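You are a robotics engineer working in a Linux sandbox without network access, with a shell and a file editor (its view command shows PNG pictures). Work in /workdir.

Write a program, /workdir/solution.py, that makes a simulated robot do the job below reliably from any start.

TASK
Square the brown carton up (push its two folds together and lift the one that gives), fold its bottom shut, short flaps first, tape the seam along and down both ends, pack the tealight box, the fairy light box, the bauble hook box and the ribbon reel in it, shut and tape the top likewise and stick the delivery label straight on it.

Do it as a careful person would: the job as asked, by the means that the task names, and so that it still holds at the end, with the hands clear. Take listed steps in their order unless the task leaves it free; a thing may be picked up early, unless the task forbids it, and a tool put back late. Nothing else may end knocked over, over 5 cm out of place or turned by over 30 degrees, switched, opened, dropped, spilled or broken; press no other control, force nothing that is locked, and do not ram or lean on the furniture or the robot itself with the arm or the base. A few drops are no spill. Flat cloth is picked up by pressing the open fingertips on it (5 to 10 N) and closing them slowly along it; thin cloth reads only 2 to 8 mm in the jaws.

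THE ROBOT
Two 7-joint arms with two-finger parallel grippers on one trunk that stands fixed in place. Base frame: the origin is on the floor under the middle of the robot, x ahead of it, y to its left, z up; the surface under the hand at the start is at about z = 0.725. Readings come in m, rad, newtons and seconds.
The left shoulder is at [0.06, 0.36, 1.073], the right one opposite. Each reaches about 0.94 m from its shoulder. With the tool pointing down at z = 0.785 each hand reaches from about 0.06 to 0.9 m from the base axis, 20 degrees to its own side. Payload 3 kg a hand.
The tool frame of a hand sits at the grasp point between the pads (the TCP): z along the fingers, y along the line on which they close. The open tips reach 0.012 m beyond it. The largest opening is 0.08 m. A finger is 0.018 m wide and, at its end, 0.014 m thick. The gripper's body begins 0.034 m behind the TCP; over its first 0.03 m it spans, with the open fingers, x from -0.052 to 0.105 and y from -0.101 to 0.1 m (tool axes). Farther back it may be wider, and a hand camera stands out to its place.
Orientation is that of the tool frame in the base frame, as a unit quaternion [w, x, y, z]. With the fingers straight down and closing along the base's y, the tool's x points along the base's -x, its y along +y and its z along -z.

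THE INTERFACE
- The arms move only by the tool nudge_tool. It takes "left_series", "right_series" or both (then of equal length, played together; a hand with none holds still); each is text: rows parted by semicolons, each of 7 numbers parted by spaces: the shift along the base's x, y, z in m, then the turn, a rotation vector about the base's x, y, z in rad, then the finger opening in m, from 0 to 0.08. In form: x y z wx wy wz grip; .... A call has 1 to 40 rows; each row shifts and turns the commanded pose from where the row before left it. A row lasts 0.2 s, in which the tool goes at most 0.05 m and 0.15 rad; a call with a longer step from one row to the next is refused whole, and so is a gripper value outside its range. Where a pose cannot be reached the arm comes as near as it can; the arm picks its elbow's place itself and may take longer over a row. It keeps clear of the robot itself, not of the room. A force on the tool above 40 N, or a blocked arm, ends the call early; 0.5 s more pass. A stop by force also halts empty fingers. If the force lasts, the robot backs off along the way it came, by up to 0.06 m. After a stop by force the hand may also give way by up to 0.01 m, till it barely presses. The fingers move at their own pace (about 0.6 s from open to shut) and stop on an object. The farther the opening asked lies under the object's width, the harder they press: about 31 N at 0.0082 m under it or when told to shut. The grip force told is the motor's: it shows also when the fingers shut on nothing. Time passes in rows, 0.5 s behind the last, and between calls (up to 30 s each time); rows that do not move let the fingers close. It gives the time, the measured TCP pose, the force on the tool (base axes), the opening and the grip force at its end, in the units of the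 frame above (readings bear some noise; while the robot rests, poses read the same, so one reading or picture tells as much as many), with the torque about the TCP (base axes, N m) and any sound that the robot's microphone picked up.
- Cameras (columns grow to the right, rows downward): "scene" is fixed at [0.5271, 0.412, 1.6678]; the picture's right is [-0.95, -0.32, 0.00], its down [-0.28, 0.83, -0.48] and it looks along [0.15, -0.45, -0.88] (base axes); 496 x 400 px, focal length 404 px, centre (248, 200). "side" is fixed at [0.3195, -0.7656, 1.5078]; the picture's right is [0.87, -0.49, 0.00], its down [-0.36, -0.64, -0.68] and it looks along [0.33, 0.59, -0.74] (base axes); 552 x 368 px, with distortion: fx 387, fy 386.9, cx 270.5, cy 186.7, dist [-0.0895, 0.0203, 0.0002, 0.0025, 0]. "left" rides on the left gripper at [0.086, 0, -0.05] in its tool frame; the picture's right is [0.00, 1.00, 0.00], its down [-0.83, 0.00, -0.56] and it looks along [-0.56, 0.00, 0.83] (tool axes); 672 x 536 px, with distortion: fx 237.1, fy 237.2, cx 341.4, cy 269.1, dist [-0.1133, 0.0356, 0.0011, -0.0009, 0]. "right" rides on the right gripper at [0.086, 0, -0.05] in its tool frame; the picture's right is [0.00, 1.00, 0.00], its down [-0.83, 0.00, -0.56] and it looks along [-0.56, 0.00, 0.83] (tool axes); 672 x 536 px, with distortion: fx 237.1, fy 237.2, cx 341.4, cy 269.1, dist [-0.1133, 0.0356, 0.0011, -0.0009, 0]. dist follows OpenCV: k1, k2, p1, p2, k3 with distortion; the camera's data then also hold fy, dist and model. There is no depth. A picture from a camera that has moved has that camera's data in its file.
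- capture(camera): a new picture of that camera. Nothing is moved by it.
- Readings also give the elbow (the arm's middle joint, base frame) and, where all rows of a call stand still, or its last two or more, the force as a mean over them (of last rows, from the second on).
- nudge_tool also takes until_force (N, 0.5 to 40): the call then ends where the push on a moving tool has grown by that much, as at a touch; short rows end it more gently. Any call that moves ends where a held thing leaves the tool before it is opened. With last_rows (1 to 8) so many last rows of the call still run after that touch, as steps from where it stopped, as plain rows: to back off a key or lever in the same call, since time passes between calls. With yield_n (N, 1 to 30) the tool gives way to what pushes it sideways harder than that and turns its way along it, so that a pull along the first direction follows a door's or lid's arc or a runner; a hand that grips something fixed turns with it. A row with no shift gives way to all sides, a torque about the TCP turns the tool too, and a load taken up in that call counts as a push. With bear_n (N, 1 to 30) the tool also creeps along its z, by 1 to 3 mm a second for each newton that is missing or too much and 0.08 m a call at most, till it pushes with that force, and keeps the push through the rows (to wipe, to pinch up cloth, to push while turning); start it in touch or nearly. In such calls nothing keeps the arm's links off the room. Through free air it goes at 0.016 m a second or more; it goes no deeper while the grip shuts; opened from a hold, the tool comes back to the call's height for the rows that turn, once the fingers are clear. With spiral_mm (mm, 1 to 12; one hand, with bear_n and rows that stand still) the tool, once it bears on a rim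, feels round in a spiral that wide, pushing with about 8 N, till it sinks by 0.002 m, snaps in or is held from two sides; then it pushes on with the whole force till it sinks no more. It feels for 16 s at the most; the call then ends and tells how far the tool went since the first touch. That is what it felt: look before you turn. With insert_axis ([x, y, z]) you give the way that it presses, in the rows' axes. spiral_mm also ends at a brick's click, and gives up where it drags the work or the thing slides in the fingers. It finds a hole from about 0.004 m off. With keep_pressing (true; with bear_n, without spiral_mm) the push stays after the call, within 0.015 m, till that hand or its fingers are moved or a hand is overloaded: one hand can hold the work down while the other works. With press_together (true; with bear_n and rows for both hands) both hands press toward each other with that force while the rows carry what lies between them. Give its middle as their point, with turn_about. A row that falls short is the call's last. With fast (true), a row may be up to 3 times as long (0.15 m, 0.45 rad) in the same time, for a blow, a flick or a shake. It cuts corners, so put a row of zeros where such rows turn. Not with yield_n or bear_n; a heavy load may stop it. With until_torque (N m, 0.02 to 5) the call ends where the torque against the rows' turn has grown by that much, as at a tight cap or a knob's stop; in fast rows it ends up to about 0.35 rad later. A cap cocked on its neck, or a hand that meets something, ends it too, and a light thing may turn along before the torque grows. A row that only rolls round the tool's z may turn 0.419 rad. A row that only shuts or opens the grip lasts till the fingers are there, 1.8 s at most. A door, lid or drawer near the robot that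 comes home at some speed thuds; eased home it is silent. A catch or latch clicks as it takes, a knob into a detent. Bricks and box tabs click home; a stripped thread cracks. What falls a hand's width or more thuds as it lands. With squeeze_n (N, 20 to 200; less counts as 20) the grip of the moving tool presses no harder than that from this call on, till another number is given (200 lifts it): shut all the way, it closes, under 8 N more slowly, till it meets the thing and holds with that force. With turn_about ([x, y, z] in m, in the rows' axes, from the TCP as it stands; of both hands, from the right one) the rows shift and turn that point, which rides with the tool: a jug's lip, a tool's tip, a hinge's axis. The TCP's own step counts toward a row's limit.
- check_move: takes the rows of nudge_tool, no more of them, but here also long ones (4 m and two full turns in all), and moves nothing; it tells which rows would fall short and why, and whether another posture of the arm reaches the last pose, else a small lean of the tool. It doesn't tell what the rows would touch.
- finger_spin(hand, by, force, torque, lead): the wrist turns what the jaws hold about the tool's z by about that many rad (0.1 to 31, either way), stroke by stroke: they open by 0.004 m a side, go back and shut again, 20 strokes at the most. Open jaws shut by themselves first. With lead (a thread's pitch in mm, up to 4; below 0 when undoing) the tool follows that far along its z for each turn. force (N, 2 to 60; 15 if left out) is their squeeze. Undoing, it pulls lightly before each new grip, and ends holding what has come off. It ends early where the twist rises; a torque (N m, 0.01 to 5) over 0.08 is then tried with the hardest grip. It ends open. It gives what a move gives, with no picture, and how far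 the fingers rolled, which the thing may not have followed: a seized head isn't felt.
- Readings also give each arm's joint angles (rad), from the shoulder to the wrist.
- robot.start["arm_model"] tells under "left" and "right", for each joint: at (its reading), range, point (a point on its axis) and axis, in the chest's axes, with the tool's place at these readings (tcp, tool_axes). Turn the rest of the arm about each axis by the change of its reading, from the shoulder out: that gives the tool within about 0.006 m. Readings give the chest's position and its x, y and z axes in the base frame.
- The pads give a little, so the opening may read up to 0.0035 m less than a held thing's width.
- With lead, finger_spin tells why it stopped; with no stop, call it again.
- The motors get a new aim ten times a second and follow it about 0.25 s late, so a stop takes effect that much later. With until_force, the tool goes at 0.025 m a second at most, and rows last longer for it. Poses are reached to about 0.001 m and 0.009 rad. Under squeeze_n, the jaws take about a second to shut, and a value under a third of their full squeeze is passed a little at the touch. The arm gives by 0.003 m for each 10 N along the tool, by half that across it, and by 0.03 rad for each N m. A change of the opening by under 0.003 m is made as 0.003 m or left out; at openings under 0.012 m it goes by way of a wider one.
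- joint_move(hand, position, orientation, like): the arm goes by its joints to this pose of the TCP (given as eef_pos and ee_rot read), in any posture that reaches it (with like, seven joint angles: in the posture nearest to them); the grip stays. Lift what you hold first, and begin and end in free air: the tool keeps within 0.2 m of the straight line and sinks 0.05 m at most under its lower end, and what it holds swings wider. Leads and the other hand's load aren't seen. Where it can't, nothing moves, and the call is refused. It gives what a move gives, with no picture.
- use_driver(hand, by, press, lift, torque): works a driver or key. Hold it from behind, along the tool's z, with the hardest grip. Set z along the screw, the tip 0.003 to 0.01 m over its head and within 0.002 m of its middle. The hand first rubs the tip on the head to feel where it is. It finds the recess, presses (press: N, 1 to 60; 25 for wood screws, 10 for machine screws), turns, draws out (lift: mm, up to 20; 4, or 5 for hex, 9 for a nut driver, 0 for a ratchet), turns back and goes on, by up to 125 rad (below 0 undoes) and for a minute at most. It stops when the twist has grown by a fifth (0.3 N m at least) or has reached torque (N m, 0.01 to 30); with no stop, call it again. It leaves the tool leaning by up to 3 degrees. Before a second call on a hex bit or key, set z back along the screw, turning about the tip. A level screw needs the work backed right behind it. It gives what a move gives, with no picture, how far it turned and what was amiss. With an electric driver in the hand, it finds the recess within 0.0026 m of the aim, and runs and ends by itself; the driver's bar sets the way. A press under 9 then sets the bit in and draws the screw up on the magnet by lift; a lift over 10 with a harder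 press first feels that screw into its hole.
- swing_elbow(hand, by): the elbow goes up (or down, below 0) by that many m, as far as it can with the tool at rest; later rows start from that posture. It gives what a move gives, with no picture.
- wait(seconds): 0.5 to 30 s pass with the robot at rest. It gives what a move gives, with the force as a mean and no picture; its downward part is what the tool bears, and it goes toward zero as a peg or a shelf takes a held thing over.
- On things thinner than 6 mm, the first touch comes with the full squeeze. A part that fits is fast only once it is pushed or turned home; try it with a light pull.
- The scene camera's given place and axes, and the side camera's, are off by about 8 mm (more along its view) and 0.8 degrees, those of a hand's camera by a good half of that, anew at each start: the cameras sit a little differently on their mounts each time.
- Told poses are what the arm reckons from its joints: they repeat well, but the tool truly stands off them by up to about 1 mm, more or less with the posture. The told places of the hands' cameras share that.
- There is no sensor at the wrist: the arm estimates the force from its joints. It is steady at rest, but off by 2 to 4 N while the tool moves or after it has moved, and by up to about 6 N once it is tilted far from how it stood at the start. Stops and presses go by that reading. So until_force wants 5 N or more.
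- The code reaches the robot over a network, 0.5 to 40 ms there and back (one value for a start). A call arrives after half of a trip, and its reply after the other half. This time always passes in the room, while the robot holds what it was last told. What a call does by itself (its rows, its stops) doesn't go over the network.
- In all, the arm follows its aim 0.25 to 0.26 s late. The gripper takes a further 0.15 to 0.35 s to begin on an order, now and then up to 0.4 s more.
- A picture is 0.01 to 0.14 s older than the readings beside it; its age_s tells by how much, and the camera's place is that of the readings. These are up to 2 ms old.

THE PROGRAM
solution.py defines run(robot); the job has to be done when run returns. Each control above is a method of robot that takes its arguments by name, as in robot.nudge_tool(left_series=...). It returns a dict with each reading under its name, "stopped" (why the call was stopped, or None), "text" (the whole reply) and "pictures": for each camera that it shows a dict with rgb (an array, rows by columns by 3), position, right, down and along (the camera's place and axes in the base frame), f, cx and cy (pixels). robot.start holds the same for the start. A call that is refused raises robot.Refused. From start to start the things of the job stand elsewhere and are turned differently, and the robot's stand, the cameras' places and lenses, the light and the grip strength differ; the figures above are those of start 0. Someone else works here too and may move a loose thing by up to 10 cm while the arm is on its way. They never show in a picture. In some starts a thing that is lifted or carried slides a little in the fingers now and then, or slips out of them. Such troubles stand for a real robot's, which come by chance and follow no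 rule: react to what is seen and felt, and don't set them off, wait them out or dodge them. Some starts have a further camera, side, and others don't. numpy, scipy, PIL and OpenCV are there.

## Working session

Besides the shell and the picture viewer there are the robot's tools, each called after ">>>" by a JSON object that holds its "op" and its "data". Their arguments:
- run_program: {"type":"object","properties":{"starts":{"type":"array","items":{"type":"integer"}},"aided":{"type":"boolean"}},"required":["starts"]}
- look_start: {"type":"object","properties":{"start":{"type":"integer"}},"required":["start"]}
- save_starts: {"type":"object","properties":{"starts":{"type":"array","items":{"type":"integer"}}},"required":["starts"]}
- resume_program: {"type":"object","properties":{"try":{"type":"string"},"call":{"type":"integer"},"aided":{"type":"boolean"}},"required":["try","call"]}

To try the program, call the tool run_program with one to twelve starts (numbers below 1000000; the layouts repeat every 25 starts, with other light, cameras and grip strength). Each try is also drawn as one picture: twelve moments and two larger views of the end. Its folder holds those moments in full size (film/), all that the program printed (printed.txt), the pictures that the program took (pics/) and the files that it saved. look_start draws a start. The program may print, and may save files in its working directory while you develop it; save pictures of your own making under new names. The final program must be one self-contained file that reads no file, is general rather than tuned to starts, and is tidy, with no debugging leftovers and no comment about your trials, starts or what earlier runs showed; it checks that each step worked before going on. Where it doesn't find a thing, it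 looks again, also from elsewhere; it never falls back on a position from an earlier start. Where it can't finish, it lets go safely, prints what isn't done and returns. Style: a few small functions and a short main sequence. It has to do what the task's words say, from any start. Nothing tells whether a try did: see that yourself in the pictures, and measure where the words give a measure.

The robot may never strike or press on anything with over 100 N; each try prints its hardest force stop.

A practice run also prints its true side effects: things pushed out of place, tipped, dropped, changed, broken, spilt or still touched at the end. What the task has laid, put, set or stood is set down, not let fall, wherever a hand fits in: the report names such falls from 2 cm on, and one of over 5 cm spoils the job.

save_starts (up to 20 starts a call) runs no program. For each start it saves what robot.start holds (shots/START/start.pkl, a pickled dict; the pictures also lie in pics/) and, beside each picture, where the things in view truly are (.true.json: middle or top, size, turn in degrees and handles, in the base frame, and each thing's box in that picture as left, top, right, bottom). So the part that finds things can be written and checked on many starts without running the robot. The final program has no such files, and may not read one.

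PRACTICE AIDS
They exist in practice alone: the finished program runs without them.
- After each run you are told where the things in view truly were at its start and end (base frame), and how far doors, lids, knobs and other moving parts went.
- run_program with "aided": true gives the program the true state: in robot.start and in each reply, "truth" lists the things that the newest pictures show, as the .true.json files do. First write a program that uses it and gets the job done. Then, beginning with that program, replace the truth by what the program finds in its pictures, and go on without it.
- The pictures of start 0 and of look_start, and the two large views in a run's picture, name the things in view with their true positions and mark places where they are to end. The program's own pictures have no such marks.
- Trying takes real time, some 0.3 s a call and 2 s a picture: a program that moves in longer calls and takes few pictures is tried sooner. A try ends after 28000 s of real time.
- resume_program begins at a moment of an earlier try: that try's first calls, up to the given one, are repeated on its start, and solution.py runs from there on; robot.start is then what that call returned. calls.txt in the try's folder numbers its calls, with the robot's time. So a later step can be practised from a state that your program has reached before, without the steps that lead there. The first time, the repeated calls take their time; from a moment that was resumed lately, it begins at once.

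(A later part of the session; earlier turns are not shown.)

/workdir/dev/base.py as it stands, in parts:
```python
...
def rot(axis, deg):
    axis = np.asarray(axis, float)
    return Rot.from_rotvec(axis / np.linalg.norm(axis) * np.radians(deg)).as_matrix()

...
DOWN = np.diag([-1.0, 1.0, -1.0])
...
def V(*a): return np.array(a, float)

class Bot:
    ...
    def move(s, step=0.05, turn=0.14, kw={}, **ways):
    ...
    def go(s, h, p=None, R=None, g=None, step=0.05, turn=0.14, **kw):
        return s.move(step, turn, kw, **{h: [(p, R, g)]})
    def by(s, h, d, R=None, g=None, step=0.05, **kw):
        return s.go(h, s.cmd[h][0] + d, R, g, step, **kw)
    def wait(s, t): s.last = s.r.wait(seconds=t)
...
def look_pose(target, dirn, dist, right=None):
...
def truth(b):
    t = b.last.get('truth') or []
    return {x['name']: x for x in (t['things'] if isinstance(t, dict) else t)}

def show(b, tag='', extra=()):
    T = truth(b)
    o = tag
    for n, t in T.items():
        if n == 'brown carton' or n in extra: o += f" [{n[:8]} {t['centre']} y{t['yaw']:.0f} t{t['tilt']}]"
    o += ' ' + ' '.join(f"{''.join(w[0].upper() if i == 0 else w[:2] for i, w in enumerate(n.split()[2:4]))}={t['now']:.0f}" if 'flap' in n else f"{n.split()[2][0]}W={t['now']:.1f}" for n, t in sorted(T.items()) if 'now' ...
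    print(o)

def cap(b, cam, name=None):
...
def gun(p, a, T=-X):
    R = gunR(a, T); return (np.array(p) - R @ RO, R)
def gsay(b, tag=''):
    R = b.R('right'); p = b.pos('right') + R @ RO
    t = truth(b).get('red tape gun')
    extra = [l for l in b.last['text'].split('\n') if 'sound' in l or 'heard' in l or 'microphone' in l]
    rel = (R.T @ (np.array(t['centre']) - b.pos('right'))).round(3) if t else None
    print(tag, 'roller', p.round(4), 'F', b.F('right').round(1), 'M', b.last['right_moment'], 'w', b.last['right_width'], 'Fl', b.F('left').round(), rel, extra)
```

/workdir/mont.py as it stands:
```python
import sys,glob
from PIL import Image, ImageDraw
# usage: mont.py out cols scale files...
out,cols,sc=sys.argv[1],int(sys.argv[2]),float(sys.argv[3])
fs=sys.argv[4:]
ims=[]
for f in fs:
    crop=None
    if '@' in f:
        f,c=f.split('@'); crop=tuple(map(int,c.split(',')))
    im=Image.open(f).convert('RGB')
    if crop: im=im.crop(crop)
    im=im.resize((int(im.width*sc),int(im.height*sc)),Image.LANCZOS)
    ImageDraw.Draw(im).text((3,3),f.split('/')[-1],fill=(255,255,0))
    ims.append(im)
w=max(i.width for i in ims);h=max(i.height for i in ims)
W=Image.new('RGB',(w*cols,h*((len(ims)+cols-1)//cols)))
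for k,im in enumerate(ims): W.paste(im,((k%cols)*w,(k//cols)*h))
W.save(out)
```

>>> {"op": "run_program", "data": {"starts": [3], "aided": true}}

```text
start 3: the program ran to its end; ended at 29 s after 23 calls; force stops 0; side effects: order carton left is still touched; order carton left bottom is still touched; order carton left top is still touched; order gun is still touched; picture: runs/017_start3/film.png
truly, at the start (base frame, m): brown carton middle [0.701, -0.02, 0.727], turned -90.0 degrees; tealight box middle [0.547, 0.248, 0.743], turned 84.0 degrees; brown carton inside top [0.656, -0.02, 0.803], turned -90.0 degrees; fairy light box middle [0.773, 0.154, 0.745], turned -94.0 degrees; bauble hook box middle [0.855, 0.222, 0.737], turned -100.0 degrees; ribbon reel middle [0.708, 0.301, 0.74], turned -17.0 degrees; delivery label middle [0.801, -0.545, 0.8], turned -90.0 degrees; brown carton back bottom flap middle [0.612, -0.17, 0.736], turned to 0.0 degrees (shut 90.0, open 0.0); brown carton back wall middle [0.701, -0.17, 0.736], turned to 178.0 degrees (shut 90.0, open 0.0); red tape gun middle [0.725, -0.383, 0.754], turned 5.0 degrees; brown carton back top flap middle [0.79, -0.17, 0.736], turned to 0.0 degrees (shut 90.0, open 0.0); brown carton front bottom flap middle [0.612, -0.02, 0.727], turned to 0.0 degrees (shut 90.0, open 0.0); brown carton left bottom flap middle [0.616, 0.015, 0.733], turned to 0.0 degrees (shut 90.0, open 0.0); brown carton left wall middle [0.701, 0.015, 0.733], turned to 2.0 degrees (shut 90.0, open 0.0); brown carton front top flap middle [0.79, -0.02, 0.727], turned to 0.0 degrees (shut 90.0, open 0.0); brown carton left top flap middle [0.786, 0.015, 0.733], turned to 0.0 degrees (shut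 90.0, open 0.0)
truly, at the end (base frame, m): tealight box middle [0.547, 0.248, 0.743], turned 84.0 degrees; brown carton inside top [0.657, -0.02, 0.803], turned -90.0 degrees; fairy light box middle [0.773, 0.154, 0.745], turned -94.0 degrees; bauble hook box middle [0.855, 0.222, 0.737], turned -100.0 degrees; ribbon reel middle [0.708, 0.301, 0.74], turned -17.0 degrees; delivery label middle [0.801, -0.545, 0.8], turned -90.0 degrees; brown carton left wall middle [0.702, 0.015, 0.733], turned to 2.0 degrees (shut 90.0, open 0.0); red tape gun middle [0.653, -0.15, 0.899], turned 1.0 degrees; brown carton left bottom flap middle [0.617, 0.015, 0.733], turned to 0.0 degrees (shut 90.0, open 0.0); brown carton left top flap middle [0.787, 0.014, 0.733], turned to 0.0 degrees (shut 90.0, open 0.0); brown carton front bottom flap middle [0.613, -0.02, 0.727], turned to 0.1 degrees (shut 90.0, open 0.0); brown carton front top flap middle [0.791, -0.021, 0.727], turned to 0.1 degrees (shut 90.0, open 0.0); brown carton back wall middle [0.702, -0.17, 0.736], turned to 178.0 degrees (shut 90.0, open 0.0); brown carton back bottom flap middle [0.613, -0.17, 0.736], turned to 0.0 degrees (shut 90.0, open 0.0); brown carton back top flap middle [0.791, -0.171, 0.736], turned to 0.0 degrees (shut 90.0, open 0.0); carton leaflet middle [1.055, -0.055, 0.858], turned -90.0 degrees
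truly, parts that move: brown carton back bottom flap turns from 90 (shut) to 0 (open) degrees: 0 at the start, 0 to 0 on the way, 0 at the end; brown carton back wall turns from 90 (shut) to 0 (open) degrees: 178 at the start, 178 to 178 on the way, 178 at the end; brown carton back top flap turns from 90 (shut) to 0 (open) degrees: 0 at the start, 0 to 0 on the way, 0 at the end; brown carton front bottom flap turns from 90 (shut) to 0 (open) degrees: 0 at the start, 0 to 0.1 on the way, 0.1 at the end; brown carton left bottom flap turns from 90 (shut) to 0 (open) degrees: 0 at the start, 0 to 0 on the way, 0 at the end; brown carton left wall turns from 90 (shut) to 0 (open) degrees: 2 at the start, 2 to 2 on the way, 2 at the end; brown carton front top flap turns from 90 (shut) to 0 (open) degrees: 0 at the start, 0 to 0.1 on the way, 0.1 at the end; brown carton left top flap turns from 90 (shut) to 0 (open) degrees: 0 at the start, 0 to 0 on the way, 0 at the end
   stopped: stopped in row 1 (left hand): the force on the tool changed by as much as was asked; the commanded pose now li
above roller [ 0.7479 -0.1478  0.7598] F [ 4.6 -2.8 -3.5] M [-0.09, 0.23, 0.09] w 0.0218 Fl [-1.  0. 14.] [-0.05   0.018 -0.001] []
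z 0.752 roller [ 0.7485 -0.1478  0.752 ] F [ 3.6 -2.3 -2.4] M [-0.09, 0.17, 0.12] w 0.0218 Fl [-1.  1. 13.] [-0.05   0.018 -0.   ] []
z 0.749 roller [ 0.7494 -0.148   0.7519] F [ 2.  -2.4  4.6] M [-0.28, 0.14, -0.07] w 0.0218 Fl [-0.  0. 13.] [-0.05   0.017 -0.001] []
z 0.747 roller [ 0.7504 -0.1478  0.7517] F [ 2.1 -3.   8.7] M [-0.26, 0.06, -0.08] w 0.0218 Fl [ 0. -0. 13.] [-0.05   0.017 -0.001] []
z 0.745 roller [ 0.7516 -0.1476  0.7515] F [ 1.9 -2.3 11.4] M [-0.13, -0.08, -0.03] w 0.0218 Fl [ 1. -0. 12.] [-0.049  0.017 -0.001] []
pull roller [ 0.7349 -0.1482  0.7514] F [ 5.6 -2.7  7. ] M [0.13, -0.41, 0.22] w 0.0218 Fl [ 0.  0. 13.] [-0.05   0.017 -0.001] []
pull roller [ 0.7159 -0.1478  0.7515] F [ 5.7 -2.3  8.6] M [0.08, -0.43, 0.11] w 0.0218 Fl [ 0.  0. 13.] [-0.05   0.017 -0.   ] []
pull roller [ 0.6959 -0.1477  0.7514] F [ 4.8 -2.   9. ] M [-0.02, -0.55, -0.07] w 0.0218 Fl [ 0.  0. 13.] [-0.051  0.018 -0.   ] []
pull roller [ 0.6757 -0.1479  0.7513] F [ 5.  -2.3 10.3] M [0.04, -0.52, -0.03] w 0.0218 Fl [ 0. -0. 12.] [-0.05   0.017 -0.001] []
pull roller [ 0.6566 -0.1481  0.7515] F [ 6.  -4.  11.2] M [-0.1, -0.59, 0.06] w 0.0218 Fl [ 0.  0. 13.] [-0.051  0.017 -0.001] []
['tealight box', 'fairy light box', 'bauble hook box', 'ribbon reel', 'delivery label', 'red tape gun']
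```

```bash
cd /workdir; r=$(ls -d runs/* | tail -1); python3 mont.py v/a.png 2 1.1 $r/l0.png@0,0,672,470 $r/l1.png@0,0,672,470 $r/l4.png@0,0,672,470 $r/s1.png; cat $r/calls.txt | tr '\n' ';'
```

```text
1 3.9 s nudge_tool;2 5.6 s nudge_tool;3 6.9 s nudge_tool;4 7.6 s nudge_tool;5 12.3 s nudge_tool;6 13.8 s wait;7 15.0 s nudge_tool;8 16.0 s wait;9 16.7 s nudge_tool;10 17.8 s wait;11 18.5 s nudge_tool;12 19.5 s wait;13 20.2 s nudge_tool;14 21.2 s wait;15 21.3 s capture;16 22.8 s nudge_tool;17 24.4 s nudge_tool;18 24.4 s capture;19 25.9 s nudge_tool;20 27.5 s nudge_tool;21 29.0 s nudge_tool;22 29.0 s capture;23 29.1 s capture;
```

View /workdir/v/a.png

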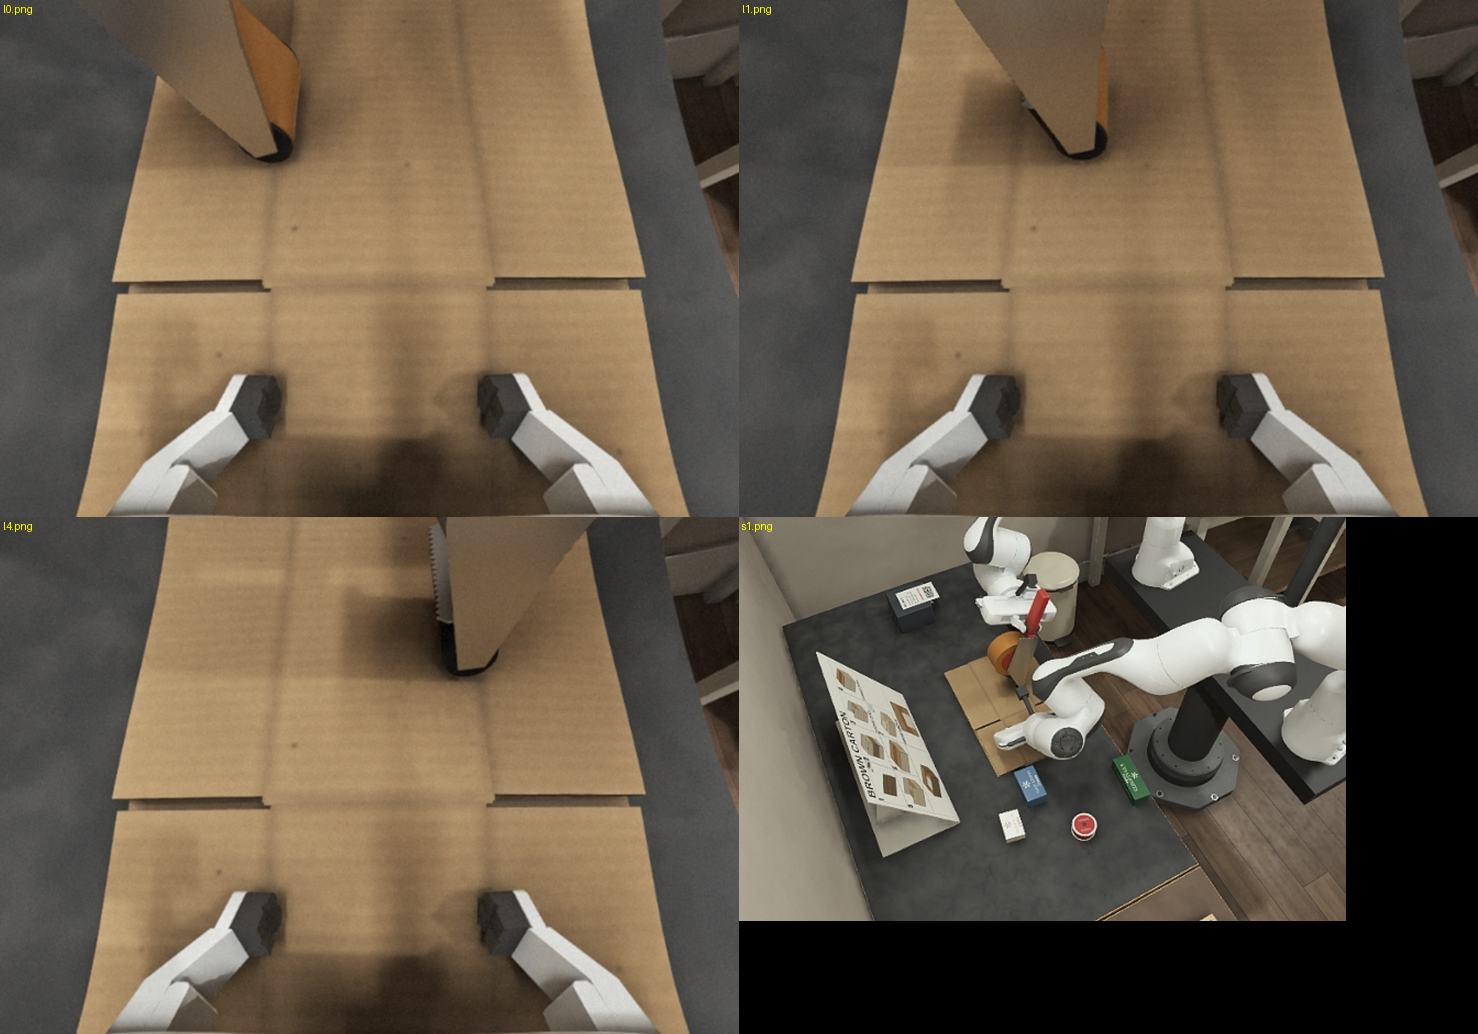

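```bash
cd /workdir; python3 - <<'E'
import cv2,numpy as np
r='runs/017_start3/'
ims=[]
for n in ('l0','l1','l4'):
    im=cv2.imread(r+n+'.png')[0:200,130:530].astype(float)
    m=im.reshape(-1,3).mean(0)
    ims.append(cv2.resize(np.clip((im-m)*2.2+128,0,255).astype(np.uint8),None,fx=1.6,fy=1.6,interpolation=cv2.INTER_CUBIC))
cv2.imwrite('v/a.png',np.hstack(ims))
E
cat > dev/e1.py <<'E'
def run(robot):
    b = Bot(robot)
    b.cmd['right'] = gun((0.65, -0.15, 0.745), -20)
    b.grip['left'] = 0.08
    cap(b, 'left')
    for z in (0.753, 0.76, 0.78, 0.80):
        b.go('right', *gun((0.65 - (z - 0.75), -0.15, z), -20), step=0.004); b.wait(0.5); gsay(b, f'z {z}')
        if z in (0.76, 0.80): cap(b, 'left', f'l{int(z*100)}')
    b.go('right', *gun((0.62, -0.15, 0.86), -20), step=0.01); gsay(b); cap(b, 'left', 'l86')
    cap(b, 'side', 's1')
    print([k for k in truth(b) if 'brown' not in k])
E
cat dev/base.py dev/e1.py > solution.py
```

```text
(no output)
```

View /workdir/v/a.png

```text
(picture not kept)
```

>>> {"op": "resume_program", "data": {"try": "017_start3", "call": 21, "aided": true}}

```text
start 3: the program ran to its end; ended at 42 s after 14 calls; force stops 0; side effects: order carton left is still touched; order carton left bottom is still touched; order carton left top is still touched; order gun is still touched; picture: runs/018_start3/film.png
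truly, at the start (base frame, m): brown carton middle [0.701, -0.02, 0.727], turned -90.0 degrees; tealight box middle [0.547, 0.248, 0.743], turned 84.0 degrees; brown carton inside top [0.656, -0.02, 0.803], turned -90.0 degrees; fairy light box middle [0.773, 0.154, 0.745], turned -94.0 degrees; bauble hook box middle [0.855, 0.222, 0.737], turned -100.0 degrees; ribbon reel middle [0.708, 0.301, 0.74], turned -17.0 degrees; delivery label middle [0.801, -0.545, 0.8], turned -90.0 degrees; brown carton back bottom flap middle [0.612, -0.17, 0.736], turned to 0.0 degrees (shut 90.0, open 0.0); brown carton back wall middle [0.701, -0.17, 0.736], turned to 178.0 degrees (shut 90.0, open 0.0); red tape gun middle [0.725, -0.383, 0.754], turned 5.0 degrees; brown carton back top flap middle [0.79, -0.17, 0.736], turned to 0.0 degrees (shut 90.0, open 0.0); brown carton front bottom flap middle [0.612, -0.02, 0.727], turned to 0.0 degrees (shut 90.0, open 0.0); brown carton left bottom flap middle [0.616, 0.015, 0.733], turned to 0.0 degrees (shut 90.0, open 0.0); brown carton left wall middle [0.701, 0.015, 0.733], turned to 2.0 degrees (shut 90.0, open 0.0); brown carton front top flap middle [0.79, -0.02, 0.727], turned to 0.0 degrees (shut 90.0, open 0.0); brown carton left top flap middle [0.786, 0.015, 0.733], turned to 0.0 degrees (shut 90.0, open 0.0)
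truly, at the end (base frame, m): tealight box middle [0.547, 0.248, 0.743], turned 84.0 degrees; brown carton inside top [0.657, -0.021, 0.803], turned -90.0 degrees; fairy light box middle [0.773, 0.154, 0.745], turned -94.0 degrees; bauble hook box middle [0.855, 0.222, 0.737], turned -100.0 degrees; ribbon reel middle [0.708, 0.301, 0.74], turned -17.0 degrees; delivery label middle [0.801, -0.545, 0.8], turned -90.0 degrees; brown carton left wall middle [0.702, 0.015, 0.733], turned to 2.0 degrees (shut 90.0, open 0.0); red tape gun middle [0.621, -0.15, 1.008], turned 1.0 degrees; brown carton left bottom flap middle [0.617, 0.015, 0.733], turned to 0.0 degrees (shut 90.0, open 0.0); brown carton left top flap middle [0.787, 0.014, 0.733], turned to 0.0 degrees (shut 90.0, open 0.0); brown carton front bottom flap middle [0.613, -0.02, 0.727], turned to 0.1 degrees (shut 90.0, open 0.0); brown carton front top flap middle [0.791, -0.021, 0.727], turned to 0.1 degrees (shut 90.0, open 0.0); brown carton back wall middle [0.702, -0.17, 0.736], turned to 178.0 degrees (shut 90.0, open 0.0); brown carton back bottom flap middle [0.613, -0.17, 0.736], turned to 0.0 degrees (shut 90.0, open 0.0); brown carton back top flap middle [0.791, -0.171, 0.736], turned to 0.0 degrees (shut 90.0, open 0.0); carton leaflet middle [1.055, -0.055, 0.858], turned -90.0 degrees
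truly, parts that move: brown carton back bottom flap turns from 90 (shut) to 0 (open) degrees: 0 at the start, 0 to 0 on the way, 0 at the end; brown carton back wall turns from 90 (shut) to 0 (open) degrees: 178 at the start, 178 to 178 on the way, 178 at the end; brown carton back top flap turns from 90 (shut) to 0 (open) degrees: 0 at the start, 0 to 0 on the way, 0 at the end; brown carton front bottom flap turns from 90 (shut) to 0 (open) degrees: 0 at the start, 0 to 0.1 on the way, 0.1 at the end; brown carton left bottom flap turns from 90 (shut) to 0 (open) degrees: 0 at the start, 0 to 0 on the way, 0 at the end; brown carton left wall turns from 90 (shut) to 0 (open) degrees: 2 at the start, 2 to 2 on the way, 2 at the end; brown carton front top flap turns from 90 (shut) to 0 (open) degrees: 0 at the start, 0 to 0.1 on the way, 0.1 at the end; brown carton left top flap turns from 90 (shut) to 0 (open) degrees: 0 at the start, 0 to 0 on the way, 0 at the end
z 0.753 roller [ 0.6452 -0.1482  0.7525] F [ 4.3 -2.4 -5.2] M [0.17, 0.22, 0.06] w 0.0218 Fl [-1.  0. 13.] [-0.05   0.018 -0.001] []
z 0.76 roller [ 0.6385 -0.1485  0.7595] F [ 3.8 -2.9 -4.2] M [0.1, 0.14, -0.08] w 0.0218 Fl [-1.  0. 13.] [-0.051  0.017 -0.001] []
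z 0.78 roller [ 0.6181 -0.1478  0.7796] F [ 3.3 -1.5 -4.2] M [0.09, 0.3, -0.03] w 0.0218 Fl [-1.  0. 14.] [-0.05   0.018 -0.002] []
z 0.8 roller [ 0.5985 -0.1482  0.7996] F [ 3.5 -4.1 -3.8] M [0.06, 0.27, -0.03] w 0.0218 Fl [-1.  0. 13.] [-0.05   0.018 -0.001] []
 roller [ 0.6196 -0.1485  0.8598] F [ 5.3 -1.6 -4.3] M [-0.01, 0.4, 0.06] w 0.0218 Fl [-1.  0. 13.] [-0.05   0.018 -0.001] []
['tealight box', 'fairy light box', 'bauble hook box', 'ribbon reel', 'delivery label', 'red tape gun']
```

```bash
cd /workdir; r=$(ls -d runs/* | tail -1); python3 mont.py v/b.png 2 1.3 $r/l76.png@100,0,672,300 $r/l80.png@100,0,672,300 $r/l86.png@100,0,672,300 $r/s1.png@100,50,500,300
```

```text
(no output)
```

View /workdir/v/b.png

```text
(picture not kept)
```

```bash
cd /workdir
cat > dev/e1.py <<'E'
def run(robot):
    b = Bot(robot)
    zt = 0.725
    a = np.radians(5); U = V(np.cos(a), np.sin(a), 0); Vv = V(-np.sin(a), np.cos(a), 0); c = V(0.725, -0.383, 0.754)
    grasp = c - 0.05 * U - 0.017 * Vv
    Rg = rot(Z, 5) @ DOWN
    pl, RL = look_pose((0.69, 0.015, 0.75), (0, -1, -0.9), 0.22, -X)
    b.move(right=[(grasp + 0.1 * Z, Rg, 0.05), (grasp,)], left=[(pl + 0.05 * Z, RL, 0.08), (pl,)])
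    b.go('right', g=0.0)
    b.move(right=[(grasp + 0.2 * Z,)])
    for k, a in enumerate((-20, -60, 30)):
        x = 0.74 if a < 0 else 0.68
        b.move(right=[gun((x, 0.012, 0.79), a), gun((x, 0.012, 0.755), a)])
        b.wait(1); gsay(b, f'above {a}')
        b.go('right', *gun((x, 0.012, 0.741 if a > -50 else 0.735), a), step=0.004); b.wait(1.5); gsay(b, 'press')
        b.by('right', -0.06 * X, step=0.005); gsay(b, 'pull')
        b.by('right', 0.03 * Z, step=0.005); gsay(b, 'up'); show(b)
        cap(b, 'left', f'l{k}')
    print([k for k in truth(b) if 'brown' not in k])
E
cat dev/base.py dev/e1.py > solution.py
```

```text
(no output)
```

>>> {"op": "run_program", "data": {"starts": [3], "aided": true}}

```text
start 3: the program ran to its end; ended at 50 s after 24 calls; force stops 0; side effects: none; picture: runs/019_start3/film.png
truly, at the start (base frame, m): brown carton middle [0.701, -0.02, 0.727], turned -90.0 degrees; tealight box middle [0.547, 0.248, 0.743], turned 84.0 degrees; brown carton inside top [0.656, -0.02, 0.803], turned -90.0 degrees; fairy light box middle [0.773, 0.154, 0.745], turned -94.0 degrees; bauble hook box middle [0.855, 0.222, 0.737], turned -100.0 degrees; ribbon reel middle [0.708, 0.301, 0.74], turned -17.0 degrees; delivery label middle [0.801, -0.545, 0.8], turned -90.0 degrees; brown carton back bottom flap middle [0.612, -0.17, 0.736], turned to 0.0 degrees (shut 90.0, open 0.0); brown carton back wall middle [0.701, -0.17, 0.736], turned to 178.0 degrees (shut 90.0, open 0.0); red tape gun middle [0.725, -0.383, 0.754], turned 5.0 degrees; brown carton back top flap middle [0.79, -0.17, 0.736], turned to 0.0 degrees (shut 90.0, open 0.0); brown carton front bottom flap middle [0.612, -0.02, 0.727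], turned to 0.0 degrees (shut 90.0, open 0.0); brown carton left bottom flap middle [0.616, 0.015, 0.733], turned to 0.0 degrees (shut 90.0, open 0.0); brown carton left wall middle [0.701, 0.015, 0.733], turned to 2.0 degrees (shut 90.0, open 0.0); brown carton front top flap middle [0.79, -0.02, 0.727], turned to 0.0 degrees (shut 90.0, open 0.0); brown carton left top flap middle [0.786, 0.015, 0.733], turned to 0.0 degrees (shut 90.0, open 0.0)
truly, at the end (base frame, m): brown carton middle [0.701, -0.02, 0.727], turned -90.0 degrees; tealight box middle [0.547, 0.248, 0.743], turned 84.0 degrees; brown carton inside top [0.656, -0.02, 0.803], turned -90.0 degrees; fairy light box middle [0.773, 0.154, 0.745], turned -94.0 degrees; bauble hook box middle [0.855, 0.222, 0.737], turned -100.0 degrees; ribbon reel middle [0.708, 0.301, 0.74], turned -17.0 degrees; delivery label middle [0.801, -0.545, 0.8], turned -90.0 degrees; brown carton left wall middle [0.701, 0.015, 0.733], turned to 2.0 degrees (shut 90.0, open 0.0); brown carton left bottom flap middle [0.616, 0.015, 0.733], turned to 0.3 degrees (shut 90.0, open 0.0); brown carton left top flap middle [0.786, 0.015, 0.733], turned to 0.0 degrees (shut 90.0, open 0.0); red tape gun middle [0.563, 0.044, 0.777], turned -179.0 degrees; brown carton front bottom flap middle [0.612, -0.02, 0.727], turned to 0.0 degrees (shut 90.0, open 0.0); brown carton front top flap middle [0.79, -0.02, 0.727], turned to 0.1 degrees (shut 90.0, open 0.0); brown carton back wall middle [0.701, -0.17, 0.736], turned to 178.0 degrees (shut 90.0, open 0.0); brown carton back top flap middle [0.79, -0.17, 0.736], turned to 0.0 degrees (shut 90.0, open 0.0); brown carton back bottom flap middle [0.612, -0.17, 0.736], turned to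 0.0 degrees (shut 90.0, open 0.0)
truly, parts that move: brown carton back bottom flap turns from 90 (shut) to 0 (open) degrees: 0 at the start, 0 to 0 on the way, 0 at the end; brown carton back wall turns from 90 (shut) to 0 (open) degrees: 178 at the start, 178 to 178 on the way, 178 at the end; brown carton back top flap turns from 90 (shut) to 0 (open) degrees: 0 at the start, 0 to 0 on the way, 0 at the end; brown carton front bottom flap turns from 90 (shut) to 0 (open) degrees: 0 at the start, 0 to 0 on the way, 0 at the end; brown carton left bottom flap turns from 90 (shut) to 0 (open) degrees: 0 at the start, 0 to 0.3 on the way, 0.3 at the end; brown carton left wall turns from 90 (shut) to 0 (open) degrees: 2 at the start, 2 to 2 on the way, 2 at the end; brown carton front top flap turns from 90 (shut) to 0 (open) degrees: 0 at the start, 0 to 0.1 on the way, 0.1 at the end; brown carton left top flap turns from 90 (shut) to 0 (open) degrees: 0 at the start, 0 to 0 on the way, 0 at the end
above -20 roller [0.7413 0.0112 0.7539] F [ 3.5 -3.2 -4. ] M [-0.03, 0.24, 0.02] w 0.0218 Fl [-0. -2.  1.] [-0.049  0.017 -0.001] []
press roller [0.7432 0.012  0.7479] F [ 2.4 -3.4 10.4] M [-0.13, -0.18, -0.01] w 0.0218 Fl [-0. -2.  1.] [-0.049  0.018 -0.001] []
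pull roller [0.6881 0.0121 0.7481] F [ 5.3 -2.9 11.7] M [-0.19, -0.63, 0.05] w 0.0218 Fl [-0. -2.  1.] [-0.049  0.017 -0.   ] []
up roller [0.6796 0.011  0.7705] F [ 5.  -2.7 -3.3] M [-0.11, 0.37, 0.1] w 0.0218 Fl [-0. -2.  1.] [-0.05   0.018 -0.001] []
 [brown ca [0.701, -0.02, 0.727] y-90 t0] Bbo=0 Bto=0 bW=178.0 Fbo=0 Fto=0 Lbo=0 Lto=0 lW=2.0
above -60 roller [0.7403 0.0118 0.7546] F [ 3.6 -3.  -4.2] M [-0.06, 0.45, 0.12] w 0.0218 Fl [-1. -1.  0.] [-0.049  0.017 -0.   ] []
press roller [0.7464 0.0134 0.7448] F [ 3.  -2.1  5.5] M [-0.11, -0.95, 0.05] w 0.0221 Fl [-1. -1.  0.] [-0.049  0.018 -0.001] []
pull roller [0.6863 0.0122 0.7433] F [ 4.8 -1.9  3.7] M [0.11, -1.0, 0.14] w 0.0223 Fl [-1. -1.  0.] [-0.049  0.019 -0.001] []
up roller [0.6802 0.0115 0.7642] F [ 3.4 -2.5 -4.5] M [0.12, 0.39, -0.11] w 0.0218 Fl [-0. -1.  1.] [-0.05   0.017 -0.   ] []
 [brown ca [0.701, -0.02, 0.727] y-90 t0] Bbo=0 Bto=0 bW=178.0 Fbo=0 Fto=0 Lbo=0 Lto=0 lW=2.0
   stopped: stopped in row 13 (right hand): the held thing left the tool; the commanded pose is now the measured one
above 30 roller [0.68   0.011  0.7854] F [ 2.5 -0.8  0. ] M [0.03, 0.18, -0.11] w 0.0 Fl [-0. -2.  0.] [-0.254 -0.131  0.034] []
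press roller [0.6799 0.0109 0.7408] F [ 3.6 -3.  -0.3] M [0.06, 0.06, -0.01] w 0.0 Fl [-0. -2. -0.] [-0.216 -0.153  0.034] []
pull roller [0.6194 0.0122 0.7413] F [ 3.8 -2.2  0.5] M [0.07, -0.03, 0.03] w 0.0 Fl [-0. -2.  0.] [-0.186 -0.101  0.032] []
up roller [0.6199 0.0119 0.7711] F [ 3.2 -3.5 -0.9] M [0.13, 0.02, -0.11] w 0.0 Fl [-0. -2.  0.] [-0.212 -0.086  0.032] []
 [brown ca [0.701, -0.02, 0.727] y-90 t0] Bbo=0 Bto=0 bW=178.0 Fbo=0 Fto=0 Lbo=0 Lto=0 lW=2.0
['tealight box', 'fairy light box', 'bauble hook box', 'ribbon reel', 'delivery label', 'red tape gun']
```

```bash
cd /workdir; r=$(ls -d runs/* | tail -1); python3 mont.py v/b.png 3 1.2 $r/l{0,1,2}.png@120,60,560,400
```

```text
(no output)
```

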